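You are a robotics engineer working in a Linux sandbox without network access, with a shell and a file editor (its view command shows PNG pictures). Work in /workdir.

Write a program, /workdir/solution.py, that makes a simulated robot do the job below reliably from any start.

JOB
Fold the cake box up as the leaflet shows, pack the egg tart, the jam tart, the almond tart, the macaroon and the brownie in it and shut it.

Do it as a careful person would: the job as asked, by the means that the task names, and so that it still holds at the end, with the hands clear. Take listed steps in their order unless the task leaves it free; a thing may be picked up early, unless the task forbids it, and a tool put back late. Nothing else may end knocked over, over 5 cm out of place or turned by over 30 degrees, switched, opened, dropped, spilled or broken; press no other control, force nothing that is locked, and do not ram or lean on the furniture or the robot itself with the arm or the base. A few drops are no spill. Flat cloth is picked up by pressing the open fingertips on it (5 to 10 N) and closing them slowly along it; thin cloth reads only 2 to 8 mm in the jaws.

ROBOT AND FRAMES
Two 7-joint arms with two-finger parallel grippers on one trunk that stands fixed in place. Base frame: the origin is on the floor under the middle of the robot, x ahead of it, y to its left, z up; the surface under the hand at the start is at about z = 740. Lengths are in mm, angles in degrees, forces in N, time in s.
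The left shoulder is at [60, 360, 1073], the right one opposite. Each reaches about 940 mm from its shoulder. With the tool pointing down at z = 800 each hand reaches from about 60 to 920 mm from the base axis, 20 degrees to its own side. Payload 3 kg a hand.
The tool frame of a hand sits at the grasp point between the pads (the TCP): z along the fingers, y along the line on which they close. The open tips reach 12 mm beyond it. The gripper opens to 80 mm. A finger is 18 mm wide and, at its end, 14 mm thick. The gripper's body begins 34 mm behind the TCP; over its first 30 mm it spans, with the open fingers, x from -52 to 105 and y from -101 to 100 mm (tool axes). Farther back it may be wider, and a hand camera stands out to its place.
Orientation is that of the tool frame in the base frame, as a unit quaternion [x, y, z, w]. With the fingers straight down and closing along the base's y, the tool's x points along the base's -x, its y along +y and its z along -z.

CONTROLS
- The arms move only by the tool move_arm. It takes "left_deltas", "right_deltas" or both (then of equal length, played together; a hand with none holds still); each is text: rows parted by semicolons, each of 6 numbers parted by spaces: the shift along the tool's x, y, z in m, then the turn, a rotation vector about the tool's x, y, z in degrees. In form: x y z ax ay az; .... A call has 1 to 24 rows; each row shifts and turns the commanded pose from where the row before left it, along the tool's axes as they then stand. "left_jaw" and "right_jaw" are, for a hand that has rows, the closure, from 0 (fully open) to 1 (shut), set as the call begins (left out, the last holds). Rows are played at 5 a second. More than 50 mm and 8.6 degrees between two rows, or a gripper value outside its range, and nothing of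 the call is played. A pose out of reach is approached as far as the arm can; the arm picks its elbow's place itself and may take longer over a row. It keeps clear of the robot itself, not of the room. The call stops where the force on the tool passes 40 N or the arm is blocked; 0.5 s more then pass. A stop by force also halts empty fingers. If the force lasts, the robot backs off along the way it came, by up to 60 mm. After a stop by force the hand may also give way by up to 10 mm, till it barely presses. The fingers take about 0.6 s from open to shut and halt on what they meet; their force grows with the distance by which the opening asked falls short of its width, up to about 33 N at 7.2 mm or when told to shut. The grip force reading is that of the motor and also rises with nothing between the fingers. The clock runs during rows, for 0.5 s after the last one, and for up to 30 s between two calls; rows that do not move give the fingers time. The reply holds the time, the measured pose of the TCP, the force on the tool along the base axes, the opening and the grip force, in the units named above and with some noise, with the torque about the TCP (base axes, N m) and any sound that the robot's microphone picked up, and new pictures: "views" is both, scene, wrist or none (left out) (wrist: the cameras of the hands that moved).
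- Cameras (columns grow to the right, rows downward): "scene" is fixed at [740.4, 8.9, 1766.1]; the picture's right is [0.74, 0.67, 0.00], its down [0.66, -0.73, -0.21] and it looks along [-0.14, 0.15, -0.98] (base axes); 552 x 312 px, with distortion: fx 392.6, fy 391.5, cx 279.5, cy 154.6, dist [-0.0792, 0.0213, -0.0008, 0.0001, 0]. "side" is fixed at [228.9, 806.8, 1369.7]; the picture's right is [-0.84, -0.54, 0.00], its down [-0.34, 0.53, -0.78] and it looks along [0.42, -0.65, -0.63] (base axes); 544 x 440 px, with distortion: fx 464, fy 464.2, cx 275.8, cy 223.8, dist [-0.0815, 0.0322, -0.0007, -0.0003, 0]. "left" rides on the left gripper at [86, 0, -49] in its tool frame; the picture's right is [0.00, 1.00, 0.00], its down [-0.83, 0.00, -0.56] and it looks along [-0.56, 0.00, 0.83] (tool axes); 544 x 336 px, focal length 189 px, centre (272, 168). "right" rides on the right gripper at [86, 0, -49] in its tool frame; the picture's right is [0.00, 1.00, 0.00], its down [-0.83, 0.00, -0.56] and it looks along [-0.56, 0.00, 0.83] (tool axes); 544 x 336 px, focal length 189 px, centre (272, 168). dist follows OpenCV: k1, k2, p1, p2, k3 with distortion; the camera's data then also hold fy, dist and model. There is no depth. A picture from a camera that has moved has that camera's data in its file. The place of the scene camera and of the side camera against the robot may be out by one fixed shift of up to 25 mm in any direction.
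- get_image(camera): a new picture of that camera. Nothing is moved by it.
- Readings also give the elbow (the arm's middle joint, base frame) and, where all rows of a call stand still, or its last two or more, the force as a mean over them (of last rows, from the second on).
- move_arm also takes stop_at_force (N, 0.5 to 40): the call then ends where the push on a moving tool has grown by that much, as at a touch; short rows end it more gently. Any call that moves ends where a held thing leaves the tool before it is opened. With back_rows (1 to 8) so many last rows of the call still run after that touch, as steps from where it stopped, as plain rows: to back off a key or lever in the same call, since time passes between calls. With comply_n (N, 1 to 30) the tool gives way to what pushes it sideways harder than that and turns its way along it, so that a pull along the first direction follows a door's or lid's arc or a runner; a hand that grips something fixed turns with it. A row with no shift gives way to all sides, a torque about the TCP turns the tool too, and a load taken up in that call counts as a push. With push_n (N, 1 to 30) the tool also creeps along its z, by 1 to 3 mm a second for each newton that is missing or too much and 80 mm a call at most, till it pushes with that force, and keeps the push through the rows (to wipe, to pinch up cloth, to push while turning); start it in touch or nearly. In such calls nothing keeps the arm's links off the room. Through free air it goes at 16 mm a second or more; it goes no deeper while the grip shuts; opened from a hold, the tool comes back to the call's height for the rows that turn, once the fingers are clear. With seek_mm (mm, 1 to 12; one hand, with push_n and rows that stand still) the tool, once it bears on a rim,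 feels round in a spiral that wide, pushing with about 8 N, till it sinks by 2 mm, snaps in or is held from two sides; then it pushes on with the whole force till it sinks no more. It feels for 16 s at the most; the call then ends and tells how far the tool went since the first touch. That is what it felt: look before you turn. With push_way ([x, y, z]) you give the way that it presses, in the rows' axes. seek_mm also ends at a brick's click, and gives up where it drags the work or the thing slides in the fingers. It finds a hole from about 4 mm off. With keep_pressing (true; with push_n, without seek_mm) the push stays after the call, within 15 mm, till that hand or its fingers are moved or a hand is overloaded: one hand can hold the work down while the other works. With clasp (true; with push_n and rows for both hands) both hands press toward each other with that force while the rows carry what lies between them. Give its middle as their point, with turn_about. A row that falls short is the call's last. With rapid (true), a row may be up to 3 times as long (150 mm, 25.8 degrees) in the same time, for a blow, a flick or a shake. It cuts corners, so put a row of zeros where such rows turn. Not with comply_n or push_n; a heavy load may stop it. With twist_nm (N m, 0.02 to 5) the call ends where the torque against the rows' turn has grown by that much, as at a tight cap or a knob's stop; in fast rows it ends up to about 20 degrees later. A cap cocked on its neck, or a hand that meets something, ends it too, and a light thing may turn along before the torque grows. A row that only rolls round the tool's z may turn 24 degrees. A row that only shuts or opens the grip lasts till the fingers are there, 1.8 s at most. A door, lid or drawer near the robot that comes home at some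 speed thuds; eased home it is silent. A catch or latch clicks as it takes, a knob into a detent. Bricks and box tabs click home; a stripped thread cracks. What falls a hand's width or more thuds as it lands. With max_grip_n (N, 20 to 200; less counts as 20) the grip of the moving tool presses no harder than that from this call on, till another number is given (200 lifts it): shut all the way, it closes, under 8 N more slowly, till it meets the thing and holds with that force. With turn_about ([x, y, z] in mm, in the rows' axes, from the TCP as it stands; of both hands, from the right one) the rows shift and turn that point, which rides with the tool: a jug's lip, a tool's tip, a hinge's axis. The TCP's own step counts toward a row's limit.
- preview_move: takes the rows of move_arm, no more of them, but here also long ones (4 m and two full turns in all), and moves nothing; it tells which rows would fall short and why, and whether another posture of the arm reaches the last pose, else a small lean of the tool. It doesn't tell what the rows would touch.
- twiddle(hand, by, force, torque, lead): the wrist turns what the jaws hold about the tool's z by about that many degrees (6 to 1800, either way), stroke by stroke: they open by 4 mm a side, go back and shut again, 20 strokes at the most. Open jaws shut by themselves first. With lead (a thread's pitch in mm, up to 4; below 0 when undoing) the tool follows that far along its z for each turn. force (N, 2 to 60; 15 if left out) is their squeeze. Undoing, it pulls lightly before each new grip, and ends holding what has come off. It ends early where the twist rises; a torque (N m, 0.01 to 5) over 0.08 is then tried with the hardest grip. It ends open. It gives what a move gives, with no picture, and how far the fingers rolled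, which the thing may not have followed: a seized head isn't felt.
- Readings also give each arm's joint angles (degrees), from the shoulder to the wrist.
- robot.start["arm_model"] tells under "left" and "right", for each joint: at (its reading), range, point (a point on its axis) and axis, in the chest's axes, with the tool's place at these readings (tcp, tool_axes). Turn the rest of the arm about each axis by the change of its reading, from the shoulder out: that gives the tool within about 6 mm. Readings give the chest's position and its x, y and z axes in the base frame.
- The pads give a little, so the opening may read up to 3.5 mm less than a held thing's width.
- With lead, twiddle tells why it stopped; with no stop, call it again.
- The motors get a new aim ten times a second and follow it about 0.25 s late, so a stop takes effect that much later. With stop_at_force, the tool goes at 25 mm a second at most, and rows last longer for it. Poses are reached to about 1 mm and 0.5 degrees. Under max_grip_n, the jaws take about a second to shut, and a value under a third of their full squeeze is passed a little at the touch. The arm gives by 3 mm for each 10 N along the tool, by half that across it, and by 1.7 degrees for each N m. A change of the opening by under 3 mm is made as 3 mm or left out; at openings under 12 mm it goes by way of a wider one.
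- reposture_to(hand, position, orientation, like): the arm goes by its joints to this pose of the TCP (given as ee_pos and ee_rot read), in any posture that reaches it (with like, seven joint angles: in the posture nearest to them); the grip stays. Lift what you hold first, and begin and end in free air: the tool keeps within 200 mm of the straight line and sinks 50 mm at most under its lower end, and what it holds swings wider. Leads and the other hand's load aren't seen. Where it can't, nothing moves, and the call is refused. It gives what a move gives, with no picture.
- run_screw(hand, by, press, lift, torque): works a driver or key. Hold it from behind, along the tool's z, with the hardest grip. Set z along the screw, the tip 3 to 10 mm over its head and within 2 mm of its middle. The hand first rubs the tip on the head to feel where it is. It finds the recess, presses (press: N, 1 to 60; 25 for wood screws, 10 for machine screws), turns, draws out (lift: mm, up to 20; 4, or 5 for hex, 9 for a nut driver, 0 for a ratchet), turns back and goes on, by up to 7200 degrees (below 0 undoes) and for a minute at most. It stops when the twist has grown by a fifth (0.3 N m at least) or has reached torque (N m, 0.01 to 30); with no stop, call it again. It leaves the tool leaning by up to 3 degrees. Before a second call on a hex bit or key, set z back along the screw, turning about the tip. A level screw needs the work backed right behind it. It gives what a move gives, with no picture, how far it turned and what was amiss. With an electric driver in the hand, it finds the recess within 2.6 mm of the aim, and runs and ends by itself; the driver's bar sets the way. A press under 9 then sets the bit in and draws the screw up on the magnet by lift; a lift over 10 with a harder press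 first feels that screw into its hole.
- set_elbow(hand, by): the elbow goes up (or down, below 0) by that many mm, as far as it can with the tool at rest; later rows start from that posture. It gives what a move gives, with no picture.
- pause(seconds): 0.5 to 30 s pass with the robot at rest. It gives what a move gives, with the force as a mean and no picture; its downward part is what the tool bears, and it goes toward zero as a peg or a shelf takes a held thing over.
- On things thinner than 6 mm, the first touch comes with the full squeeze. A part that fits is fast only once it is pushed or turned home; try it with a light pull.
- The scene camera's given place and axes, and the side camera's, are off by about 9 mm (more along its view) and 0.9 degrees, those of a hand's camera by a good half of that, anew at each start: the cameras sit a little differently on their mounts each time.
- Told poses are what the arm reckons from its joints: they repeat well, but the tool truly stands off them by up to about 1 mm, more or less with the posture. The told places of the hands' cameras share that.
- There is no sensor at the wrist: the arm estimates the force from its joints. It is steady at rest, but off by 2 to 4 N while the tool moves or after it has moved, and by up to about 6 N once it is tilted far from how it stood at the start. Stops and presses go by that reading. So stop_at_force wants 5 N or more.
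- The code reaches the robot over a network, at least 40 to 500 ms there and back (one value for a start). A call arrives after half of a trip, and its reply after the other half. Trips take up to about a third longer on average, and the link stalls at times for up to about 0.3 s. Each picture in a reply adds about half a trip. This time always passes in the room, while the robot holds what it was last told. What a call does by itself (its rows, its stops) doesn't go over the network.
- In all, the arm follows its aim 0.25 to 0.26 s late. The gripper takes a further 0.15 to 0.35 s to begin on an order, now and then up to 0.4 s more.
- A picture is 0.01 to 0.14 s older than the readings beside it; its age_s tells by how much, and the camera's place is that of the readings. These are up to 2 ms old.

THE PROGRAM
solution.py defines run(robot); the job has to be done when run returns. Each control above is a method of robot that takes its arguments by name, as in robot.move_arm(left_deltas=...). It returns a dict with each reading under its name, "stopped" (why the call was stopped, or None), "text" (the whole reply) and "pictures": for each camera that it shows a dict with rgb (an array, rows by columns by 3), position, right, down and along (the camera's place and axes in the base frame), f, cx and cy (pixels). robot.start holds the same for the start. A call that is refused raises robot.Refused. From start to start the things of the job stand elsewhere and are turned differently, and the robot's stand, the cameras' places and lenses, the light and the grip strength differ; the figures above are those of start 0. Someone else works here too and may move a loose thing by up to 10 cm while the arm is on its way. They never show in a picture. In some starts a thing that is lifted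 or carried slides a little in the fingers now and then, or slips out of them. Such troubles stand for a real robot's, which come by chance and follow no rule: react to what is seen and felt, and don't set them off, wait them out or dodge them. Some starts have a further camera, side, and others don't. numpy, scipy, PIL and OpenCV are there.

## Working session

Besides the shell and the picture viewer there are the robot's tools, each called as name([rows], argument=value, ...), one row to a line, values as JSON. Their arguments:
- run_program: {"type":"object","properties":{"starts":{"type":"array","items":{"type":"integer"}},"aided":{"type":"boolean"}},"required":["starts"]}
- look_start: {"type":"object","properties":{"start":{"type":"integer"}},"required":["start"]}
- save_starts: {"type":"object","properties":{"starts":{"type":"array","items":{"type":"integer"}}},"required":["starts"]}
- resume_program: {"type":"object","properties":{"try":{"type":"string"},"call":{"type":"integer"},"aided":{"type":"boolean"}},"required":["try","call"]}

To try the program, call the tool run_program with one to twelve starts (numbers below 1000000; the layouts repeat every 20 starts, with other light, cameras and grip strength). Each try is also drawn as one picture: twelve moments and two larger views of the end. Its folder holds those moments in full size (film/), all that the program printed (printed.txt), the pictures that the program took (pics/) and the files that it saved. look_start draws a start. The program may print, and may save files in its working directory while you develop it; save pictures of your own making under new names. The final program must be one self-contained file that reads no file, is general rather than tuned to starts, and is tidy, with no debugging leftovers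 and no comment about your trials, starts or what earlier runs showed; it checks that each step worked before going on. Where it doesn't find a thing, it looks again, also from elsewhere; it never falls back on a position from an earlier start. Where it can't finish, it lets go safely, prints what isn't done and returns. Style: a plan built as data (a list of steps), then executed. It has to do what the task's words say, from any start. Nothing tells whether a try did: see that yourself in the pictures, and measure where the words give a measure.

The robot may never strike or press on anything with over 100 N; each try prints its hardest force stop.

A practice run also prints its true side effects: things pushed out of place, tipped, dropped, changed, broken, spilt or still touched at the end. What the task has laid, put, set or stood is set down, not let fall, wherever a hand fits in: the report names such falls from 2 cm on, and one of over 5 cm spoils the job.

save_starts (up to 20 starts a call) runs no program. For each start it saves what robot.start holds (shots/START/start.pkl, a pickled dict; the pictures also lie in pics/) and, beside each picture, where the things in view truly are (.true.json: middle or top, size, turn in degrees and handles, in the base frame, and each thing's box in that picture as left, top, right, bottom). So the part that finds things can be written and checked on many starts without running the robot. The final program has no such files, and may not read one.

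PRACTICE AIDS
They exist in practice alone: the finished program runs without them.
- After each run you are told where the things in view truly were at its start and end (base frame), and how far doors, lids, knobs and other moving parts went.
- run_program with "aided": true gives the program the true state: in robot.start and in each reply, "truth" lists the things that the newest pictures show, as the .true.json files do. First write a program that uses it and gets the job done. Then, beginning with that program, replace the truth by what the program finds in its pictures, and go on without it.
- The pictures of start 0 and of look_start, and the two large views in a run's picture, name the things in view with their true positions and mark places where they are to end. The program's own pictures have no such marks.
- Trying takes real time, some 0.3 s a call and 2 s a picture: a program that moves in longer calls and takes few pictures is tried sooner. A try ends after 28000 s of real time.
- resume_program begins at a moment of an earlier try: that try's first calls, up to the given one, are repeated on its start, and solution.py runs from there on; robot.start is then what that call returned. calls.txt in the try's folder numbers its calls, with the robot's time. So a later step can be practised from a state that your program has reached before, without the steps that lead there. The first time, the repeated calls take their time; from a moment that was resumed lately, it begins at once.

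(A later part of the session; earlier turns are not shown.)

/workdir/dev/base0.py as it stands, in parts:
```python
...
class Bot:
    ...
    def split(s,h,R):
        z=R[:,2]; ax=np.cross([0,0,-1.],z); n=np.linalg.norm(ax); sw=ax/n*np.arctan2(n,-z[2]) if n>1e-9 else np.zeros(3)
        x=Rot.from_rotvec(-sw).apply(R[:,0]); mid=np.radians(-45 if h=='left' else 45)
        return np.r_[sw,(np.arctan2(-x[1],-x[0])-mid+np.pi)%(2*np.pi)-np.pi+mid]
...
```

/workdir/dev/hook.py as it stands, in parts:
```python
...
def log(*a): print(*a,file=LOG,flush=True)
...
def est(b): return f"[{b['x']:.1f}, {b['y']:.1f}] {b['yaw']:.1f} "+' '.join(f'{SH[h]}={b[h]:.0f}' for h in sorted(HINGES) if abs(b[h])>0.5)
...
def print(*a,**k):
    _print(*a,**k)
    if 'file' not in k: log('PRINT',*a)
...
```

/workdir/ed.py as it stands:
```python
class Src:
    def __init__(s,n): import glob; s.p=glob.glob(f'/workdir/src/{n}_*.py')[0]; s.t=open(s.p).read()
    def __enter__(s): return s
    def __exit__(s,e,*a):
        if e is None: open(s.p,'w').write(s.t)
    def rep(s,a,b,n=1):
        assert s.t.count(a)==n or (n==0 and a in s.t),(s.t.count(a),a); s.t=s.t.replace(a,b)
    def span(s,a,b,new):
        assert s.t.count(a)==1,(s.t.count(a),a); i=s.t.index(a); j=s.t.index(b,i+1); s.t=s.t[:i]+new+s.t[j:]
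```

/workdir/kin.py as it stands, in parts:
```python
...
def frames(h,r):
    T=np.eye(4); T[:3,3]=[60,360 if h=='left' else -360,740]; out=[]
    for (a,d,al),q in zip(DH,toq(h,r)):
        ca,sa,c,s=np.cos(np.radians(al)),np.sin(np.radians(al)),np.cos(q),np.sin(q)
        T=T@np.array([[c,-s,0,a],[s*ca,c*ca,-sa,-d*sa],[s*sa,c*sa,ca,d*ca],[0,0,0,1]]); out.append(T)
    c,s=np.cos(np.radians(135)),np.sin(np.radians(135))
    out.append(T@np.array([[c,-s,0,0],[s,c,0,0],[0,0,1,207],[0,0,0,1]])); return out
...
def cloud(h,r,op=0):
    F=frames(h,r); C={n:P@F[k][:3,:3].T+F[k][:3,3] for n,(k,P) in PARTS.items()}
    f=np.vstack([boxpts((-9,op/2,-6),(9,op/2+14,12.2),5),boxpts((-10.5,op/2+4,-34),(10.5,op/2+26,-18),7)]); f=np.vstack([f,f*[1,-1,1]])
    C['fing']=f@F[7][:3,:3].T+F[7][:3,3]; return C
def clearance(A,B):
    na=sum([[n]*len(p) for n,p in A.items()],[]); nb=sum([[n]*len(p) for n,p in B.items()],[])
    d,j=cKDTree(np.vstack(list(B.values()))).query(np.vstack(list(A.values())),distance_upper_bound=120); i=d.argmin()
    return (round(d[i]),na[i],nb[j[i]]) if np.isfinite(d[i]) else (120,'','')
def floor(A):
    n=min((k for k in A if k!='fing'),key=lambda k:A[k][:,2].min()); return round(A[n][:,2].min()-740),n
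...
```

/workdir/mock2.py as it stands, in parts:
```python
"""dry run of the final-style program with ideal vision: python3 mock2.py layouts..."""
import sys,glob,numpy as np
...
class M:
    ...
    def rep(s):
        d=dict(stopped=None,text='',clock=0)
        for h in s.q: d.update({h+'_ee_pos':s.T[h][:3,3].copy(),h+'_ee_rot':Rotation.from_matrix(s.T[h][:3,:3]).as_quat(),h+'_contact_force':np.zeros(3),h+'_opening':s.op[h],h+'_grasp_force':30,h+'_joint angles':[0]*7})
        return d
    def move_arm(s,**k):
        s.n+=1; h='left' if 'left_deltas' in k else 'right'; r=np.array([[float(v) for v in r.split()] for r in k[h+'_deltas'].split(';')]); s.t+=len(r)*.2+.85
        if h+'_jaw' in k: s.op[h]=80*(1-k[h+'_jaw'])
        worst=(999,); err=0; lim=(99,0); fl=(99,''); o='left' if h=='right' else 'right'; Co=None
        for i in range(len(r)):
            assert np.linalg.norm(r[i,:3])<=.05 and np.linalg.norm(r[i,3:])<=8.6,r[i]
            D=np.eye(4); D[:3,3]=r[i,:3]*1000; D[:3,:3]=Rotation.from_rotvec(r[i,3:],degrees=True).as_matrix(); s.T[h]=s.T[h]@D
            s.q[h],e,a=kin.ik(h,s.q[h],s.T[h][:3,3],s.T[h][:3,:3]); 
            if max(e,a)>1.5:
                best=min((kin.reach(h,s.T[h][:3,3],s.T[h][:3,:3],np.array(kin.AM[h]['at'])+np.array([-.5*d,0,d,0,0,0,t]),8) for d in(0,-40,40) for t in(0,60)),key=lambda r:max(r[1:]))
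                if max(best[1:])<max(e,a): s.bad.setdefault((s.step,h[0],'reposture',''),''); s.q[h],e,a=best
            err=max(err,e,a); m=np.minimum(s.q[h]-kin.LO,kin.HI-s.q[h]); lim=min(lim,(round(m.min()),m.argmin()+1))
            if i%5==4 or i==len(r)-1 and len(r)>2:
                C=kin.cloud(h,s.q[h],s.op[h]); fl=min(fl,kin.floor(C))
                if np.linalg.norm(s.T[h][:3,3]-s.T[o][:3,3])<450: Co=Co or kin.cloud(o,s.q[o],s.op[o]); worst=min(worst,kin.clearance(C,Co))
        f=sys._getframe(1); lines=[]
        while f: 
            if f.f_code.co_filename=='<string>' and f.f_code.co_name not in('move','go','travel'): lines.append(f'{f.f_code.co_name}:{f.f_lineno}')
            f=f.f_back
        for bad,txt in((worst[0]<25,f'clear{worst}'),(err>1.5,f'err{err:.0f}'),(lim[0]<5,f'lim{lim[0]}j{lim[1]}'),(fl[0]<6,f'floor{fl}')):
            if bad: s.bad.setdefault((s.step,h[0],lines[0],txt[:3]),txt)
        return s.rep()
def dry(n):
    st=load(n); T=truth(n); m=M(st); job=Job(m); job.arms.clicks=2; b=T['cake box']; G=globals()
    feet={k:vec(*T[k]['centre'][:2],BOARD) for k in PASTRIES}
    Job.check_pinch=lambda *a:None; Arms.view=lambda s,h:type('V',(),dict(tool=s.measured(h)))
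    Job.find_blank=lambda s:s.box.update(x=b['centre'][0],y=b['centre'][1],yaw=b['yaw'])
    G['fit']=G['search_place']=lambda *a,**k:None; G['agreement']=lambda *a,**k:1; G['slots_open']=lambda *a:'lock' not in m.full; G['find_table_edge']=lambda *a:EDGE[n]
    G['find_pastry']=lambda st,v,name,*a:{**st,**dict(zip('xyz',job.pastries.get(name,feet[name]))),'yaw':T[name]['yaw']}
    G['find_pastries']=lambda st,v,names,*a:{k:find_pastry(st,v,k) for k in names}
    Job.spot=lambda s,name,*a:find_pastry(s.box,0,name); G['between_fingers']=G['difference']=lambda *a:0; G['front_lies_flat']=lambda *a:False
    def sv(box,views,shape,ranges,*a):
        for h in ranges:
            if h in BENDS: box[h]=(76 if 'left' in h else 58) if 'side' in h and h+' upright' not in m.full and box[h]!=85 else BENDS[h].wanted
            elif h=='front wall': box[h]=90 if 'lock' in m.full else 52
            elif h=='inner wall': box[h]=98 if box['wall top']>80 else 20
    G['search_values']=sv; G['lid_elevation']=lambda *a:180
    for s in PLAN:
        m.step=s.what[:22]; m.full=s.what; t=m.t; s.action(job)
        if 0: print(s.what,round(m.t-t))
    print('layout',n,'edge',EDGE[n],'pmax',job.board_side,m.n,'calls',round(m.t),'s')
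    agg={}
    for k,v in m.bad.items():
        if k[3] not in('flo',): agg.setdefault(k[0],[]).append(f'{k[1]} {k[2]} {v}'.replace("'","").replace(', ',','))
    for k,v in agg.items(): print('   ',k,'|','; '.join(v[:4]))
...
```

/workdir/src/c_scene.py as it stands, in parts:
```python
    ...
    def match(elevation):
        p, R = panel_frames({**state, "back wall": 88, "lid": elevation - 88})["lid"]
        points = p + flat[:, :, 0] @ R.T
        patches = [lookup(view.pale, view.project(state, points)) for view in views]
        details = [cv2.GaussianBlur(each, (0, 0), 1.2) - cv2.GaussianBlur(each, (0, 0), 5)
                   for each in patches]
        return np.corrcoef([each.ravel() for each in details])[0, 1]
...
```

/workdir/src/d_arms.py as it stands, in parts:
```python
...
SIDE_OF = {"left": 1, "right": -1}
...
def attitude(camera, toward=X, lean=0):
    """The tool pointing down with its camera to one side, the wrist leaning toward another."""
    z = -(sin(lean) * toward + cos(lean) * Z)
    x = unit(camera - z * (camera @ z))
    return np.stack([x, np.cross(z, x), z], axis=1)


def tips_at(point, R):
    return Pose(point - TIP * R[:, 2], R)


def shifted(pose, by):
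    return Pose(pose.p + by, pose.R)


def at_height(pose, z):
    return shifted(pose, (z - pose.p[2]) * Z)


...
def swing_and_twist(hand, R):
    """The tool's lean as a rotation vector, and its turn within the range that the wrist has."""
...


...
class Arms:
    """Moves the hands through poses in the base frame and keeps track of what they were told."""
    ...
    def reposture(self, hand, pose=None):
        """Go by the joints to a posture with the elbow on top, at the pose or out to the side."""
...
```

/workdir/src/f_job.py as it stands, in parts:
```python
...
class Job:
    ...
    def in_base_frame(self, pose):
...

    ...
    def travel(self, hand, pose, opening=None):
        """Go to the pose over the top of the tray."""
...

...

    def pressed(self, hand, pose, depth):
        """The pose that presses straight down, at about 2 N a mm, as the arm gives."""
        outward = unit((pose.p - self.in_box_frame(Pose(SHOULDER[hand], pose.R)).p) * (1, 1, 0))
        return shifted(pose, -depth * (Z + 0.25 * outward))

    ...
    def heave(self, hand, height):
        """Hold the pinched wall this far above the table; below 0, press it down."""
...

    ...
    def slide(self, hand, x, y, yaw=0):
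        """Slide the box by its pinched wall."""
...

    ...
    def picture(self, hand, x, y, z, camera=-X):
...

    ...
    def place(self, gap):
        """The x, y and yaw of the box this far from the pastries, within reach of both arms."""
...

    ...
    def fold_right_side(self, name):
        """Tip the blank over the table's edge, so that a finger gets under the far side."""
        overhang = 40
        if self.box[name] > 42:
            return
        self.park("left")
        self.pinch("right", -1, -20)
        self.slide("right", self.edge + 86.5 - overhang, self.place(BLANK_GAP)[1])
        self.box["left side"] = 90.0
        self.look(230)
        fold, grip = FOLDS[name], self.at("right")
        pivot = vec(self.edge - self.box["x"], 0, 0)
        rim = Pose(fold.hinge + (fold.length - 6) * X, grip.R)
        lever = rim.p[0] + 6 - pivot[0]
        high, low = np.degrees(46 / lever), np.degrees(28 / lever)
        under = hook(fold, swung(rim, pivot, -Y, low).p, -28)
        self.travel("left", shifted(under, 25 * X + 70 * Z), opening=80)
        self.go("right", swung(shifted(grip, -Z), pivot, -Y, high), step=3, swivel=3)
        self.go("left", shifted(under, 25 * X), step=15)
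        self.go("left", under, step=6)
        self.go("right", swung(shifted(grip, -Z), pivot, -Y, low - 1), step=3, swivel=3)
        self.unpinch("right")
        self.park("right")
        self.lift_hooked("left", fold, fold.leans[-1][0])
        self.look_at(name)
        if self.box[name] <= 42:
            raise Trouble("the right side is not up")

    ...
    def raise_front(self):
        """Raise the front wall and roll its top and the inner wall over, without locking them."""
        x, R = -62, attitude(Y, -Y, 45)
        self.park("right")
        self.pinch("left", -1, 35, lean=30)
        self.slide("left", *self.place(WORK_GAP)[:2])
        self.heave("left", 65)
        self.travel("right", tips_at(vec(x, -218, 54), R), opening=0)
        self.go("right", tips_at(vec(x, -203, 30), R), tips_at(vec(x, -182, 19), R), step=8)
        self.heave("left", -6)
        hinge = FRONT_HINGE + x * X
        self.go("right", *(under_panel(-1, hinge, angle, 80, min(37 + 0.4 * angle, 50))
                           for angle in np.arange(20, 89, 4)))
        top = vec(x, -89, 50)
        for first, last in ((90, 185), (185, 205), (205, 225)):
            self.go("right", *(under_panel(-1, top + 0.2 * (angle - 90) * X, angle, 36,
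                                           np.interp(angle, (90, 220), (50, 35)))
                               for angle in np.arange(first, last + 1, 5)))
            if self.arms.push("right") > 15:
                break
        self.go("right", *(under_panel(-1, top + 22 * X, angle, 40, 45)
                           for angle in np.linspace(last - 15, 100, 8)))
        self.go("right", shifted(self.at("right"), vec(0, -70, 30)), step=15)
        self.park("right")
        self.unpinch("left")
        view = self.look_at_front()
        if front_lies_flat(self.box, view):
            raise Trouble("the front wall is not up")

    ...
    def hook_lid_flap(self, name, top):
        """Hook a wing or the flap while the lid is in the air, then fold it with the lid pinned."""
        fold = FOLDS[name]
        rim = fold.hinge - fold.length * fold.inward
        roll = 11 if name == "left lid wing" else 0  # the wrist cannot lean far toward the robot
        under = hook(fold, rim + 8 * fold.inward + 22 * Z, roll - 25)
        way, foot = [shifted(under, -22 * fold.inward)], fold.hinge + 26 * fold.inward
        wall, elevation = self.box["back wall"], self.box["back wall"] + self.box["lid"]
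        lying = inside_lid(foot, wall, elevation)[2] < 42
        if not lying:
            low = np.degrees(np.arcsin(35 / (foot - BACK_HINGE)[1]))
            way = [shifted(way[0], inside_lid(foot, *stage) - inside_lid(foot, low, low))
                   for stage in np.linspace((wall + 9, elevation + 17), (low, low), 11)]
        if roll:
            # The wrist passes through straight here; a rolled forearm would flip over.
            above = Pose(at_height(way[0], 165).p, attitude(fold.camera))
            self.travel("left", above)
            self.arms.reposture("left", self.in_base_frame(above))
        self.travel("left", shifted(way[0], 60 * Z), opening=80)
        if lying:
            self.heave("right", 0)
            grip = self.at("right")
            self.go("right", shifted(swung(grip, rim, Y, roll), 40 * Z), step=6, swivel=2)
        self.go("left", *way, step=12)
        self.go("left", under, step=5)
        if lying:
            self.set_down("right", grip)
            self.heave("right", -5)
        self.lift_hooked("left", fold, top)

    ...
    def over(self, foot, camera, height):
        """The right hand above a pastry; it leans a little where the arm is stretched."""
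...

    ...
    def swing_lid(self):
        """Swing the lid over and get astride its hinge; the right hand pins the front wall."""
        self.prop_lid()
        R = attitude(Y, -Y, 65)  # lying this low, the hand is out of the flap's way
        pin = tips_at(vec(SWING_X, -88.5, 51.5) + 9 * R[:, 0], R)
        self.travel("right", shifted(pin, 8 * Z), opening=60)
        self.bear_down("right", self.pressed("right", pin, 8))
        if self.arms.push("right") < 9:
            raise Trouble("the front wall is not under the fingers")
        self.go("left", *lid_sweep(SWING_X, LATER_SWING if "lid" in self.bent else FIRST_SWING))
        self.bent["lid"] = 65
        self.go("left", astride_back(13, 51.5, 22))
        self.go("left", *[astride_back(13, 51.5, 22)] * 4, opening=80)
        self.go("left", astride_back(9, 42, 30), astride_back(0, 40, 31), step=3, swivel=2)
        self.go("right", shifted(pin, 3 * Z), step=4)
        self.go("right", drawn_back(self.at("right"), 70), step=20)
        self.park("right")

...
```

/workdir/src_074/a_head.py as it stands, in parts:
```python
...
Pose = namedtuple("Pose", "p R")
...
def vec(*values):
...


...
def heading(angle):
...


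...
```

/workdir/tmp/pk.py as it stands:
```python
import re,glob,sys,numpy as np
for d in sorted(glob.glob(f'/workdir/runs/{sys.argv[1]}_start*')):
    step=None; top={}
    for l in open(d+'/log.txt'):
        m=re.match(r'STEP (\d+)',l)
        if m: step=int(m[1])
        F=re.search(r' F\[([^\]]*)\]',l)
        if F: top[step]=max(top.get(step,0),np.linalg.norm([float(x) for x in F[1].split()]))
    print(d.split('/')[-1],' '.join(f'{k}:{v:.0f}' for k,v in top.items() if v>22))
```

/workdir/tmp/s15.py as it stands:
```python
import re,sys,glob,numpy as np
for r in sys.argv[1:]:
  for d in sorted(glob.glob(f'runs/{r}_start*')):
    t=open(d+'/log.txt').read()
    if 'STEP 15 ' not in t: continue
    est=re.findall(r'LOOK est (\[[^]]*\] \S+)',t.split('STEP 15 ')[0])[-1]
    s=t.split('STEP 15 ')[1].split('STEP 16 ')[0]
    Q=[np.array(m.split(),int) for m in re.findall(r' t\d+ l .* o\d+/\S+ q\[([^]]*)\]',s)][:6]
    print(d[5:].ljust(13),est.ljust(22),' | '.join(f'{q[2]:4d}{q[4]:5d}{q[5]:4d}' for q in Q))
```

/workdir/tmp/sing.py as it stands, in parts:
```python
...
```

```bash
cd /workdir && python3 - <<'E'
from ed import Src
with Src('f') as s:
    s.rep('''        if roll:
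            # The wrist passes through straight here; a rolled forearm would flip over.
            above = Pose(at_height(way[0], 165).p, attitude(fold.camera))
            self.travel("left", above)
            self.arms.reposture("left", self.in_base_frame(above))
''','''        if roll:
            self.set_posture("left", way[0])
''')
    s.rep('''    def pressed(self, hand, pose, depth):''','''    def set_posture(self, hand, pose):
        """Put the elbow on top, high above the pose, so that the wrist will not flip over there."""
        above = at_height(pose, 165)
        self.travel(hand, above)
        self.arms.reposture(hand, self.in_base_frame(above))

    def pressed(self, hand, pose, depth):''')
    s.rep('''        self.travel("left", shifted(under, 25 * X + 70 * Z), opening=80)
''','''        self.set_posture("left", shifted(under, 25 * X))
        self.travel("left", shifted(under, 25 * X + 70 * Z), opening=80)
''')
    s.rep('''        self.heave("left", 65)
        self.travel("right", tips_at(vec(x, -218, 54), R), opening=0)
''','''        self.set_posture("right", tips_at(vec(x, -218, 54), R))
        self.heave("left", 65)
        self.travel("right", tips_at(vec(x, -218, 54), R), opening=0)
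''')
    s.rep('''        self.travel("right", shifted(pin, 8 * Z), opening=60)
''','''        self.set_posture("right", pin)
        self.travel("right", shifted(pin, 8 * Z), opening=60)
''')
m=open('mock2.py').read()
m=m.replace("    def move_arm(s,**k):","""    def reposture_to(s,hand,position,orientation,like):
        from scipy.optimize import least_squares
        R=Rotation.from_quat(orientation).as_matrix(); like=np.clip(like,kin.LO+1,kin.HI-1)
        def f(q):
            T=kin.frames(hand,q)[-1]; return np.r_[T[:3,3]-position,300*Rotation.from_matrix(R@T[:3,:3].T).as_rotvec(),0.003*(q-like)]
        q0=s.q[hand]; q=least_squares(f,like,bounds=(kin.LO,kin.HI)).x; o='left' if hand=='right' else 'right'; Co=kin.cloud(o,s.q[o],s.op[o])
        path=[q0+u*(q-q0) for u in np.linspace(0,1,7)]
        print('   repo',s.step,hand,q0.round(),'->',q.round(),'dev',round(max(np.linalg.norm(kin.frames(hand,x)[-1][:3,3]-position) for x in path)),'clear',min(kin.clearance(kin.cloud(hand,x,80),Co) for x in path),min(kin.floor(kin.cloud(hand,x,80)) for x in path))
        s.q[hand]=q; s.T[hand]=kin.frames(hand,q)[-1]; return s.rep()
    def move_arm(s,**k):""")
m=m.replace("(fl[0]<6,f'floor{fl}')):","(fl[0]<6,f'floor{fl}'),(s.q[h][5]<6 and abs(s.q[h][4])>45,f'flip{s.q[h][4:6].round()}')):")
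m=m.replace("Job.check_pinch=lambda *a:None;","Job.check_pinch=lambda *a:None; Arms.push=lambda *a:12; np.set_printoptions(suppress=True,linewidth=200);")
open('mock2.py','w').write(m)
E
timeout 550 python3 mock2.py 2 3 11 14 2>&1 | cut -c1-260
```

```text
   repo fold up the right side left [ -5.  13.  13. 126.   1.  69. -83.] -> [  4.  13.   4. 126.   3.  69. -84.] dev 0 clear (89, 'fing', 'hand') (147, 'hand')
   repo fold up the front wall right [ 42.  12.  -0. 134.  90.  32.  52.] -> [ 17.  14.  26. 134.  87.  27.  52.] dev 4 clear (120, '', '') (170, 'hand')
   repo fold the left lid wing left [ 10. -18. -18. 172. -18.  11. -80.] -> [ -0. -17.  -2. 173.  -0.  11. -92.] dev 1 clear (120, '', '') (173, 'hand')
   repo shut the lid right [ 23.  20.   9. 128. 102.  50.  34.] -> [ 10.  22.  23. 128. 100.  46.  33.] dev 2 clear (120, '', '') (158, 'hand')
layout 2 edge 341 pmax -38.0 457 calls 916 s
    fold the right lid win | l drive_over:1070 flip[48.  3.]; l drive_over:1075 flip[48. -4.]
    fold the left lid wing | l set_posture:849 lim2j4; l hook_lid_flap:1372 lim1j4; l hook_lid_flap:1377 lim4j4
   repo fold up the right side left [ -3.  22.  15. 114.   1.  73. -77.] -> [  7.  21.   5. 114.   4.  73. -80.] dev 1 clear (89, 'fing', 'hand') (146, 'hand')
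   repo fold up the front wall right [ 35.  13.  -2. 133.  83.  37.  52.] -> [ 10.  14.  24. 133.  79.  32.  53.] dev 4 clear (120, '', '') (170, 'hand')
   repo fold the left lid wing left [ 12.  -9. -13. 164.  -9.  11. -82.] -> [  0.  -9.   1. 164.  -1.  11. -88.] dev 1 clear (120, '', '') (173, 'hand')
   repo shut the lid right [ 19.  24.   8. 122.  95.  52.  37.] -> [  3.  26.  26. 122.  91.  46.  37.] dev 4 clear (120, '', '') (156, 'hand')
layout 3 edge 391 pmax -88.0 457 calls 917 s
    find the blank, the ta | l picture:946 lim4j7
    fold the right lid win | l drive_over:1070 flip[51.  4.]; l drive_over:1072 flip[52.  5.]; l drive_over:1075 flip[ 62. -16.]
   repo fold up the right side left [ -7.  36.  11.  89.  -5.  83. -85.] -> [  1.  36.   1.  89.   0.  83. -89.] dev 1 clear (89, 'fing', 'hand') (146, 'hand')
   repo fold up the front wall right [ 38.  25.   2. 116.  79.  33.  62.] -> [-14.  41.  58. 122.  31.  10.  89.] dev 68 clear (120, '', '') (109, 'hand')
   repo fold the left lid wing left [  -6.   -2.   -1.  155.   11.   13. -110.] -> [  -3.   -2.   -5.  155.   10.   13. -110.] dev 0 clear (120, '', '') (173, 'hand')
   repo shut the lid right [ 22.  32.  12. 110.  98.  44.  41.] -> [  6.  35.  31. 110.  91.  36.  40.] dev 6 clear (120, '', '') (154, 'hand')
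layout 11 edge 494 pmax 12.0 455 calls 915 s
    fold up the front wall | r raise_front:1251 flip[53.  5.]
    fold the right lid win | l drive_over:1070 flip[47. -5.]; l drive_over:1075 flip[56. -5.]
   repo fold up the right side left [  5.  25.  15. 109.   3.  74. -72.] -> [ 11.  24.   8. 109.   6.  74. -74.] dev 0 clear (89, 'fing', 'hand') (147, 'hand')
   repo fold up the front wall right [ 27.   9.  -4. 139.  78.  42.  48.] -> [  7.   9.  17. 139.  75.  40.  48.] dev 1 clear (120, '', '') (173, 'hand')
   repo fold the left lid wing left [ 12.  -9. -13. 164.  -9.  11. -82.] -> [  0.  -9.   1. 164.  -1.  11. -88.] dev 1 clear (120, '', '') (173, 'hand')
   repo shut the lid right [ 20.  24.   7. 122.  95.  52.  37.] -> [  3.  26.  26. 122.  91.  46.  37.] dev 4 clear (120, '', '') (156, 'hand')
layout 14 edge 391 pmax -170.0 456 calls 922 s
    find the blank, the ta | l picture:946 lim1j7
    fold up the left side | r fold_left_side:1145 flip[-48.  -1.]; r bear_down:860 flip[-50.   1.]
    fold up the right side | r slide:899 flip[48.  1.]; r fold_right_side:1172 flip[ 48. -22.]; r fold_right_side:1175 flip[ 46. -11.]; r unpinch:903 flip[ 46. -11.]
    slide the blank back o | r pinch:869 flip[59.  4.]; r pinch:871 flip[59.  4.]; r heave:883 flip[60.  4.]
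    fold the right lid win | l drive_over:1070 flip[51.  4.]; l drive_over:1072 flip[52.  5.]; l drive_over:1075 flip[ 62. -16.]
```

```bash
cd /workdir && python3 - <<'E'
from ed import Src
with Src('d') as s:
    s.rep('''    def reposture(self, hand, pose=None):
        """Go by the joints to a posture with the elbow on top, at the pose or out to the side."""
''','''    def reposture(self, hand, pose=None, roll=0):
        """Go by the joints to the pose, or out to the side, with the elbow on top and the
        forearm rolled by about that much."""
''')
    s.rep('''        like = [0, 15, 0, 120, 0, 45, SIDE_OF[hand] * swing_and_twist(hand, R)[3]]
''','''        like = [0.3 * roll, 15, 0, 120, roll, 45,
                SIDE_OF[hand] * swing_and_twist(hand, R)[3] - 0.5 * roll]
''')
with Src('f') as s:
    s.rep('''    def set_posture(self, hand, pose):''','''    def set_posture(self, hand, pose, roll=0):''')
    s.rep('''self.arms.reposture(hand, self.in_base_frame(above))''','''self.arms.reposture(hand, self.in_base_frame(above), roll)''')
    s.rep('''self.set_posture("right", tips_at(vec(x, -218, 54), R))''','''self.set_posture("right", tips_at(vec(x, -218, 54), R), roll=85)''')
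    s.rep('''self.set_posture("right", pin)''','''self.set_posture("right", pin, roll=95)''')
    s.rep('''        if roll:
            self.set_posture("left", way[0])
        self.travel("left", shifted(way[0], 60 * Z), opening=80)
''','''        start = shifted(way[0], 60 * Z)
        if roll:
            start = Pose(start.p, attitude(fold.camera))
            self.set_posture("left", start)
        self.travel("left", start, opening=80)
''')
E
timeout 580 python3 mock2.py 2 11 14 5 2>&1 | cut -c1-260
```

```text
   repo fold up the right side left [ -5.  13.  13. 126.   1.  69. -83.] -> [  4.  13.   4. 126.   3.  69. -84.] dev 0 clear (89, 'fing', 'hand') (147, 'hand')
   repo fold up the front wall right [ 42.  12.  -0. 134.  90.  32.  52.] -> [ 35.  13.   7. 134.  89.  30.  52.] dev 0 clear (120, '', '') (174, 'hand')
   repo fold the left lid wing left [ 12. -15. -16. 164.  -8.  31. -86.] -> [ -1. -15.  -1. 164.  -1.  31. -92.] dev 1 clear (120, '', '') (197, 'cam')
   repo shut the lid right [ 23.  20.   9. 128. 102.  50.  34.] -> [ 29.  20.   3. 128. 103.  52.  34.] dev 0 clear (120, '', '') (160, 'hand')
layout 2 edge 341 pmax -38.0 457 calls 916 s
    fold the right lid win | l drive_over:1072 flip[48.  3.]; l drive_over:1077 flip[48. -4.]
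   repo fold up the right side left [ -7.  36.  11.  89.  -5.  83. -85.] -> [  1.  36.   1.  89.   0.  83. -89.] dev 1 clear (89, 'fing', 'hand') (146, 'hand')
   repo fold up the front wall right [ 38.  25.   2. 116.  79.  33.  62.] -> [ 37.  25.   3. 116.  79.  33.  62.] dev 0 clear (120, '', '') (174, 'hand')
   repo fold the left lid wing left [  -6.    1.   -3.  146.    0.   33. -101.] -> [  -4.    1.   -4.  146.    0.   33. -101.] dev 0 clear (120, '', '') (197, 'cam')
   repo shut the lid right [ 22.  32.  12. 110.  98.  44.  41.] -> [ 30.  31.   3. 111. 101.  48.  42.] dev 1 clear (120, '', '') (159, 'hand')
layout 11 edge 494 pmax 12.0 455 calls 914 s
    fold the right lid win | l drive_over:1072 flip[47. -5.]; l drive_over:1077 flip[56. -5.]
   repo fold up the right side left [  5.  25.  15. 109.   3.  74. -72.] -> [ 11.  24.   8. 109.   6.  74. -74.] dev 0 clear (89, 'fing', 'hand') (147, 'hand')
   repo fold up the front wall right [ 27.   9.  -4. 139.  78.  42.  48.] -> [ 25.   9.  -2. 139.  77.  42.  48.] dev 0 clear (120, '', '') (174, 'hand')
   repo fold the left lid wing left [ 12.  -7. -11. 155.  -2.  32. -87.] -> [  1.  -6.   1. 155.   0.  32. -89.] dev 0 clear (120, '', '') (197, 'cam')
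   repo shut the lid right [ 20.  24.   7. 122.  95.  52.  37.] -> [ 26.  24.   1. 122.  97.  55.  38.] dev 0 clear (120, '', '') (160, 'hand')
layout 14 edge 391 pmax -170.0 456 calls 922 s
    find the blank, the ta | l picture:948 lim1j7
    fold up the left side | r fold_left_side:1147 flip[-48.  -1.]; r bear_down:862 flip[-50.   1.]
    fold up the right side | r slide:901 flip[48.  1.]; r fold_right_side:1174 flip[ 48. -22.]; r fold_right_side:1177 flip[ 46. -11.]; r unpinch:905 flip[ 46. -11.]
    slide the blank back o | r pinch:871 flip[59.  4.]; r pinch:873 flip[59.  4.]; r heave:885 flip[60.  4.]
    fold the right lid win | l drive_over:1072 flip[51.  4.]; l drive_over:1074 flip[52.  5.]; l drive_over:1077 flip[ 62. -16.]
   repo fold up the right side left [ -8.  27.  11. 104.  -4.  77. -85.] -> [  1.  27.   1. 104.   0.  77. -89.] dev 1 clear (89, 'fing', 'hand') (146, 'hand')
   repo fold up the front wall right [ 42.  20.   2. 124.  86.  30.  58.] -> [ 38.  20.   7. 124.  85.  29.  58.] dev 0 clear (120, '', '') (174, 'hand')
   repo fold the left lid wing left [ -1.  -5.  -8. 153.  -1.  32. -98.] -> [ -4.  -5.  -5. 153.  -1.  32. -98.] dev 0 clear (120, '', '') (197, 'cam')
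   repo shut the lid right [ 23.  30.  11. 114.  97.  46.  40.] -> [ 30.  29.   4. 114. 100.  49.  41.] dev 1 clear (120, '', '') (160, 'hand')
layout 5 edge 441 pmax 12.0 457 calls 917 s
    fold the right lid win | l drive_over:1072 flip[48. -2.]; l drive_over:1074 flip[47.  5.]; l drive_over:1077 flip[ 57. -13.]
```

```bash
cd /workdir && ./build && awk 'length>100{print FILENAME":"FNR": "length}' src/*.py
```

```text
(no output)
```

run_program(starts=[106,102], aided=true)

```text
start 106: the program ran to its end; ended at 994 s after 568 calls; force stops 0; side effects: none; picture: runs/077_start106/film.png
truly, at the start (base frame, mm): cake box middle [656.0, 215.0, 741.0], turned 21.0 degrees; egg tart middle [488.0, -44.0, 761.0], turned -98.0 degrees; cake box inside top [656.0, 216.0, 743.0], turned 21.0 degrees; jam tart middle [477.0, -127.0, 761.0], turned -94.0 degrees; almond tart middle [572.0, -55.0, 761.0], turned -90.0 degrees; macaroon middle [561.0, -139.0, 762.0], turned -86.0 degrees; brownie middle [651.0, -109.0, 761.0], turned -82.0 degrees; cake box left back ear middle [511.0, 282.0, 741.0], turned to 0.0 degrees (shut 90.0, open 0.0); cake box left side middle [553.0, 175.0, 741.0], turned to 0.0 degrees (shut 90.0, open 0.0); cake box back wall middle [614.0, 323.0, 741.0], turned to -0.0 degrees (shut 90.0, open 0.0); brown pastry board middle [567.0, -97.0, 745.0], turned -98.0 degrees; blue saucer middle [720.0, -300.0, 758.0], turned -90.0 degrees; cake box left lid wing middle [479.0, 392.0, 741.0], turned to 0.0 degrees (shut 90.0, open 0.0); cake box lid middle [574.0, 426.0, 741.0], turned to 0.0 degrees (shut 90.0, open 0.0); cake box left front ear middle [596.0, 65.0, 741.0], turned to -0.0 degrees (shut 90.0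, open 0.0); cake box right back ear middle [717.0, 362.0, 741.0], turned to 0.0 degrees (shut 90.0, open 0.0)
truly, at the end (base frame, mm): cake box middle [561.0, 122.0, 741.0], turned 2.0 degrees; egg tart middle [514.0, 130.0, 754.0], turned -68.0 degrees; cake box inside top [561.0, 123.0, 743.0], turned 2.0 degrees; jam tart middle [600.0, 131.0, 754.0], turned -88.0 degrees; almond tart middle [558.0, 175.0, 754.0], turned -87.0 degrees; macaroon middle [530.0, 73.0, 755.0], turned -84.0 degrees; brownie middle [596.0, 78.0, 754.0], turned -87.0 degrees; brown pastry board middle [567.0, -97.0, 745.0], turned -98.0 degrees; cake box back wall middle [557.0, 214.0, 766.0], turned to 88.3 degrees (shut 90.0, open 0.0); cake box right back ear middle [617.0, 212.0, 766.0], turned to 90.7 degrees (shut 90.0, open 0.0); cake box left back ear middle [498.0, 208.0, 766.0], turned to 89.5 degrees (shut 90.0, open 0.0); blue saucer middle [720.0, -300.0, 758.0], turned -90.0 degrees; cake box lid middle [561.0, 128.0, 787.0], turned to 93.5 degrees (shut 90.0, open 0.0); cake box wall top middle [564.0, 33.0, 790.0], turned to 81.5 degrees (shut 90.0, open 0.0); cake box front wall middle [565.0, 30.0, 766.0], turned to 89.5 degrees (shut 90.0, open 0.0); cake box inner wall middle [564.0, 37.0, 767.0], turned to 97.6 degrees (shut 90.0, open 0.0)
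truly, parts that move: cake box left back ear turns from 90 (shut) to 0 (open) degrees: 0 at the start, -10.5 to 168.3 on the way, 89.5 at the end; cake box left side turns from 90 (shut) to 0 (open) degrees: 0 at the start, 0 to 142.9 on the way, 89.8 at the end; cake box back wall turns from 90 (shut) to 0 (open) degrees: -0 at the start, -0.4 to 90.6 on the way, 88.3 at the end; cake box left lid wing turns from 90 (shut) to 0 (open) degrees: 0 at the start, 0 to 161.5 on the way, 90.6 at the end; cake box lid turns from 90 (shut) to 0 (open) degrees: 0 at the start, -4.6 to 93.5 on the way, 93.5 at the end; cake box left front ear turns from 90 (shut) to 0 (open) degrees: -0 at the start, -10.4 to 158.8 on the way, 89.6 at the end; cake box right back ear turns from 90 (shut) to 0 (open) degrees: 0 at the start, -10.5 to 169.9 on the way, 90.7 at the end; cake box inner wall turns from 90 (shut) to 0 (open) degrees: 0 at the start, 0 to 107.7 on the way, 97.6 at the end
done, calls 568

start 102: the program ran to its end; ended at 1039 s after 559 calls; force stops 0; side effects: none; picture: runs/077_start102/film.png
truly, at the start (base frame, mm): cake box middle [520.0, 210.0, 741.0], turned -7.0 degrees; egg tart middle [499.0, -38.0, 761.0], turned -91.0 degrees; cake box inside top [520.0, 211.0, 743.0], turned -7.0 degrees; jam tart middle [497.0, -122.0, 761.0], turned -87.0 degrees; almond tart middle [584.0, -39.0, 761.0], turned -83.0 degrees; macaroon middle [582.0, -123.0, 762.0], turned -79.0 degrees; brownie middle [668.0, -82.0, 761.0], turned -75.0 degrees; cake box right back ear middle [644.0, 310.0, 741.0], turned to 0.0 degrees (shut 90.0, open 0.0); cake box back wall middle [535.0, 325.0, 741.0], turned to -0.0 degrees (shut 90.0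, open 0.0); cake box right side middle [630.0, 196.0, 741.0], turned to 0.0 degrees (shut 90.0, open 0.0); blue saucer middle [670.0, -300.0, 758.0], turned -90.0 degrees; cake box right lid wing middle [649.0, 424.0, 741.0], turned to 0.0 degrees (shut 90.0, open 0.0); cake box lid middle [549.0, 434.0, 741.0], turned to 0.0 degrees (shut 90.0, open 0.0); cake box leaflet middle [865.0, 299.0, 873.0], turned -78.0 degrees; glass holder middle [790.0, -297.0, 775.0], turned -90.0 degrees; cake box left back ear middle [425.0, 338.0, 741.0], turned to 0.0 degrees (shut 90.0, open 0.0)
truly, at the end (base frame, mm): cake box middle [509.0, 128.0, 741.0], turned -2.0 degrees; egg tart middle [471.0, 137.0, 754.0], turned -79.0 degrees; cake box inside top [509.0, 129.0, 743.0], turned -2.0 degrees; jam tart middle [553.0, 134.0, 754.0], turned -86.0 degrees; almond tart middle [513.0, 182.0, 754.0], turned -86.0 degrees; macaroon middle [475.0, 83.0, 755.0], turned -82.0 degrees; brownie middle [541.0, 80.0, 754.0], turned -92.0 degrees; cake box back wall middle [513.0, 220.0, 766.0], turned to 88.2 degrees (shut 90.0, open 0.0); cake box left back ear middle [453.0, 218.0, 766.0], turned to 90.5 degrees (shut 90.0, open 0.0); cake box right back ear middle [572.0, 212.0, 766.0], turned to 92.4 degrees (shut 90.0, open 0.0); brown pastry board middle [583.0, -81.0, 745.0], turned -91.0 degrees; blue saucer middle [670.0, -300.0, 758.0], turned -90.0 degrees; cake box lid middle [509.0, 134.0, 788.0], turned to 93.0 degrees (shut 90.0, open 0.0); cake box wall top middle [505.0, 39.0, 790.0], turned to 82.0 degrees (shut 90.0, open 0.0); cake box front wall middle [505.0, 36.0, 766.0], turned to 89.5 degrees (shut 90.0, open 0.0); cake box inner wall middle [506.0, 43.0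, 767.0], turned to 97.1 degrees (shut 90.0, open 0.0)
truly, parts that move: cake box right back ear turns from 90 (shut) to 0 (open) degrees: 0 at the start, -11.1 to 170.8 on the way, 92.4 at the end; cake box back wall turns from 90 (shut) to 0 (open) degrees: -0 at the start, -1.8 to 90.6 on the way, 88.2 at the end; cake box right side turns from 90 (shut) to 0 (open) degrees: 0 at the start, 0 to 143.1 on the way, 89.4 at the end; cake box right lid wing turns from 90 (shut) to 0 (open) degrees: 0 at the start, 0 to 159.5 on the way, 90.6 at the end; cake box lid turns from 90 (shut) to 0 (open) degrees: 0 at the start, -4.8 to 93 on the way, 93 at the end; cake box left back ear turns from 90 (shut) to 0 (open) degrees: 0 at the start, 0 to 172 on the way, 90.5 at the end; cake box inner wall turns from 90 (shut) to 0 (open) degrees: 0 at the start, 0 to 107.9 on the way, 97.1 at the end; cake box wall top turns from 90 (shut) to 0 (open) degrees: -0 at the start, -0 to 97.4 on the way, 82 at the end
done, calls 559
```

```bash
cd /workdir; ./sm 077; python3 tmp/sing.py 077; python3 tmp/s15.py 077; for s in 106 102; do awk '/^STEP/{s=$2} /MOVED/&&s<18{print "s" s, $0}' runs/077_start$s/log.txt; done; grep -h "reposture" runs/077_start*/log.txt | cut -c1-170; python3 tmp/pk.py 077
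```

```text
== 077_start102: 676 lines, last STEP 23 call 518 t945 shut the lid
  s10 237 l set_down:891<heave:884<raise_front:1254 STOP stopped in row 13 (left hand): the force on the tool changed by a
  s23 LID elevation 181.0 tru [509.0, 128.0, 741.0] -2.0 tilt0 FW=90 IW=97 LF=90 LW=92 LS=90 LID=93 FL=87 WT=82
  s23 PRINT done, calls 559
== 077_start106: 692 lines, last STEP 23 call 525 t901 shut the lid
  s10 246 l set_down:891<heave:884<raise_front:1254 STOP stopped in row 13 (left hand): the force on the tool changed by a
  s23 LID elevation 183.0 tru [561.0, 122.0, 741.0] 2.0 tilt0 FW=90 IW=98 LF=90 LW=91 LID=94 FL=86 WT=82
  s23 PRINT done, calls 568
near flip
near limit
  (0, 'l', 'picture', 7) {'106': 0}
  (1, 'l', 'park', 4) {'106': 5}
  (1, 'l', 'picture', 4) {'106': 9}
  (2, 'l', 'drive_over', 6) {'102': 7}
  (2, 'l', 'park', 4) {'106': 7}
077_start102  [507.2, 131.8] -2.4      20   11  31 |  -42  -21  33 |  -45   12  15 |  -56  114  27 |  -55  110  27 |  -54  103  27
077_start106  [563.0, 122.5] 1.5       18    5  32 |    0    0  31 |    0    0  17 |   -2   -1 -16 |   -2   -2 -14 |   -1   -2  -8
s10 MOVED egg tart [488.0, -44.0, 761.0] [487.0, -48.0, 761.0]
  67 t127 l reposture:587<set_posture:852<fold_right_side:1172 n1 p[113.2  55.1 165. ] F[ 0.1 -0.3 -0.4] o0/32 q[ -2  13   9 126   2  69 -83] 
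  193 t372 l reposture:587<park:844<bend:1227 n1 p[ 78.8 171.7 240.2] F[-0.9  0.3  0.2] o40/0 q[ -17   11    7  118   15   57 -116] 
  233 t460 r reposture:587<set_posture:852<raise_front:1250 n1 p[ -62.1 -226.   164.6] F[-1.7 -0.3 -0.3] o40/0 q[ 35  13   8 134  89  30  52] 
  347 t695 l reposture:587<set_posture:852<hook_lid_flap:1375 n1 p[-95.6 239.3 165.1] F[1.  0.8 1.1] o66/0 q[ 35 -17 -42 162 -21  33 -80] 
  421 t808 l reposture:587<park:844<inspect_tray:1400 n1 p[100.8 293.9 239.8] F[-0.4 -1.6 -0.9] o73/0 q[ -18   11    8  119   16   55 -112] 
  531 t976 r reposture:587<set_posture:852<swing_lid:1525 n1 p[-11.9 -95.9 166.1] F[-1.  -1.3 -3. ] o40/0 q[ 31  19   1 130 106  51  33] 
  31 t72 l reposture:587<park:844<fold_left_side:1145 n1 p[224.5 113.7 239.6] F[-1.6 -0.5 -1.4] o0/26 q[-20   8  11 124  18  46 -89] 
  75 t143 l reposture:587<set_posture:852<fold_right_side:1172 n1 p[113.8  55.  165.4] F[-0.3 -0.6 -1.2] o0/26 q[ -3  21  11 114   0  73 -81] 
  202 t374 l reposture:587<park:844<bend:1227 n1 p[ 66.9 172.8 240.5] F[-1.1 -0.9 -1.4] o40/0 q[ -18   11    8  119   16   55 -112] 
  242 t452 r reposture:587<set_posture:852<raise_front:1250 n1 p[ -62.7 -226.4  165.4] F[-2.5  0.8 -1.4] o40/0 q[ 37  14   1 131  86  33  53] 
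  352 t672 l reposture:587<set_posture:852<hook_lid_flap:1375 n1 p[-95.7 240.2 165. ] F[ 0.2 -0.8 -0.2] o67/0 q[  0  -7   0 156   0  31 -88] 
  538 t930 r reposture:587<set_posture:852<swing_lid:1525 n1 p[-12.5 -95.5 165.1] F[-2.8  1.6 -2.5] o40/0 q[ 26  25   2 120  95  55  39] 
  567 t993 l reposture:587<park:844<measure_lid:1577 n1 p[ 70.3 295.  239.7] F[-0.4 -0.8 -0.6] o80/0 q[ -15   10    6  120   18   54 -109] 
077_start102 4:22 12:24 15:25 16:25
077_start106 4:23 5:24
```

```bash
cd /workdir && python3 - <<'E'
from ed import Src
with Src('f') as s:
    s.rep('''# From the box's middle to the nearest pastry: as a blank, with a hand at its front, as a tray
BLANK_GAP, WORK_GAP, PACK_GAP = 275, 300, 170
''','''# From the box's middle to the nearest pastry: for the blank, for a hand at its front ears,
# for a hand under its front wall, and for the tray
BLANK_GAP, WORK_GAP, FRONT_GAP, PACK_GAP = 275, 300, 318, 170
''')
    s.rep('''self.slide("left", *self.place(WORK_GAP)[:2])''','''self.slide("left", *self.place(FRONT_GAP)[:2])''')
    s.rep('''        left = [self.picture("left", *place) for place in
                ((-40, 150, 230, Y), (-60, 80, 230, -X), (-40, 30, 230, -Y))]
''','''        utmost = heading(270 - max(self.box["yaw"], 0))  # as far as the wrist turns
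        left = [self.picture("left", *place) for place in
                ((-40, 150, 230, Y), (-60, 80, 230, -X), (-40, 30, 230, utmost))]
''')
E
cat > tmp/ag.py <<'E'
import re,sys,glob,collections
A=collections.defaultdict(list)
for r in sys.argv[1:]:
  for d in sorted(glob.glob(f'runs/{r}_start*')):
    st=None;n=0
    for l in open(d+'/log.txt'):
        if l.startswith('STEP'): st=int(l.split()[1]); n=0
        if ' pic left' in l and 'look' in l: n+=1
        m=re.match(r'LOOK est.*agree (\S+)',l)
        if m: A[st].append((float(m[1]),n)); n=0
for k,v in sorted(A.items()): print(k,len(v),'lowest',sorted(a for a,_ in v)[:5],'extra pics',[n for _,n in v if n>2])
E
python3 tmp/ag.py 074 075 077; grep -h -A1 "^LOOK" runs/074_start*/log.txt runs/077_start*/log.txt | grep -A1 "BW=[23][0-9]" | grep -v "^--" | cut -c1-140
```

```text
1 46 lowest [0.84, 0.84, 0.87, 0.89, 0.9] extra pics []
2 39 lowest [0.78, 0.78, 0.8, 0.8, 0.81] extra pics []
3 18 lowest [0.65, 0.73, 0.78, 0.83, 0.85] extra pics []
4 36 lowest [0.75, 0.82, 0.83, 0.83, 0.83] extra pics []
5 26 lowest [0.59, 0.66, 0.7, 0.71, 0.76] extra pics []
6 19 lowest [0.67, 0.71, 0.71, 0.71, 0.71] extra pics []
7 18 lowest [0.66, 0.67, 0.69, 0.74, 0.74] extra pics []
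8 18 lowest [0.67, 0.69, 0.74, 0.74, 0.75] extra pics []
9 19 lowest [0.7, 0.73, 0.74, 0.75, 0.78] extra pics []
10 18 lowest [0.69, 0.69, 0.76, 0.76, 0.77] extra pics []
11 18 lowest [0.71, 0.74, 0.77, 0.79, 0.79] extra pics []
12 18 lowest [0.58, 0.63, 0.63, 0.64, 0.65] extra pics []
13 18 lowest [0.56, 0.56, 0.57, 0.58, 0.59] extra pics [8]
14 20 lowest [0.69, 0.72, 0.74, 0.75, 0.76] extra pics []
15 16 lowest [0.74, 0.74, 0.75, 0.75, 0.75] extra pics []
16 16 lowest [0.75, 0.75, 0.77, 0.8, 0.8] extra pics []
17 16 lowest [0.72, 0.72, 0.74, 0.74, 0.75] extra pics []
18 1 lowest [0.77] extra pics []
20 1 lowest [0.78] extra pics []
23 1 lowest [0.7] extra pics []
LOOK est [564.1, 110.8] -0.9 BW=30 FW=89 IW=98 LB=90 LF=90 LS=90 LID=-1 RB=91 RF=90 RS=90 WT=82 agree 0.64 cpu 1.2
     tru [564.0, 109.0, 742.0] -1.0 tilt0 BW=30 FW=90 IW=97 LB=89 LF=90 LS=90 FL=1 RF=90 WT=82
LOOK est [560.2, 140.5] 1.3 BW=30 FW=89 IW=98 LB=90 LF=90 LS=90 RB=91 RF=90 RS=90 WT=82 agree 0.67 cpu 1.2
     tru [560.0, 140.0, 741.0] 1.0 tilt0 FW=90 IW=97 LF=90 LID=-1 FL=1 RF=90 WT=82
LOOK est [597.1, 109.0] -0.7 BW=30 FW=89 IW=98 LB=90 LF=90 LS=90 LID=-1 RB=91 RF=90 RS=90 WT=82 agree 0.57 cpu 1.2
     tru [598.0, 109.0, 742.0] 0.0 tilt0 BW=30 FW=90 IW=97 LB=89 LF=90 LS=90 FL=1 RF=90 WT=82
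LOOK est [560.0, 108.1] -1.7 BW=30 FW=89 IW=98 LB=89 LF=90 LS=90 LID=-1 RB=89 RF=90 RS=90 WT=82 agree 0.65 cpu 1.3
     tru [560.0, 107.0, 742.0] -1.0 tilt0 BW=30 FW=90 IW=97 LB=89 LF=90 LS=90 RF=90 RS=89 WT=82
LOOK est [598.3, 111.7] 0.6 BW=31 FW=89 IW=98 LB=91 LF=90 LS=90 LID=-1 RB=90 RF=90 RS=90 WT=82 agree 0.67 cpu 1.3
     tru [598.0, 112.0, 742.0] 0.0 tilt0 BW=30 FW=90 IW=97 LB=89 LF=90 LS=90 FL=1 RF=90 WT=82
LOOK est [561.0, 109.9] -1.5 BW=29 FW=89 IW=98 LB=89 LF=90 LS=90 LID=1 RB=90 RF=90 RS=90 WT=82 agree 0.69 cpu 1.3
     tru [561.0, 109.0, 742.0] -1.0 tilt0 BW=29 FW=90 IW=98 LB=88 LF=90 LS=90 RF=90 RS=89 WT=82
LOOK est [507.9, 132.0] -2.1 BW=30 FW=89 IW=98 LB=91 LF=90 LS=90 LID=-1 RB=93 RF=90 RS=90 WT=82 agree 0.66 cpu 1.4
     tru [509.0, 132.0, 742.0] -2.0 tilt0 BW=29 FW=90 IW=97 LB=90 LF=90 LS=90 RF=90 RS=89 WT=82
LOOK est [563.8, 121.5] 1.7 BW=30 FW=89 IW=98 LB=88 LF=90 LS=90 RB=90 RF=90 RS=90 WT=82 agree 0.67 cpu 1.5
     tru [561.0, 123.0, 742.0] 1.0 tilt0 BW=30 FW=90 IW=98 LB=88 LF=90 LS=90 FL=1 RF=90 WT=81
```

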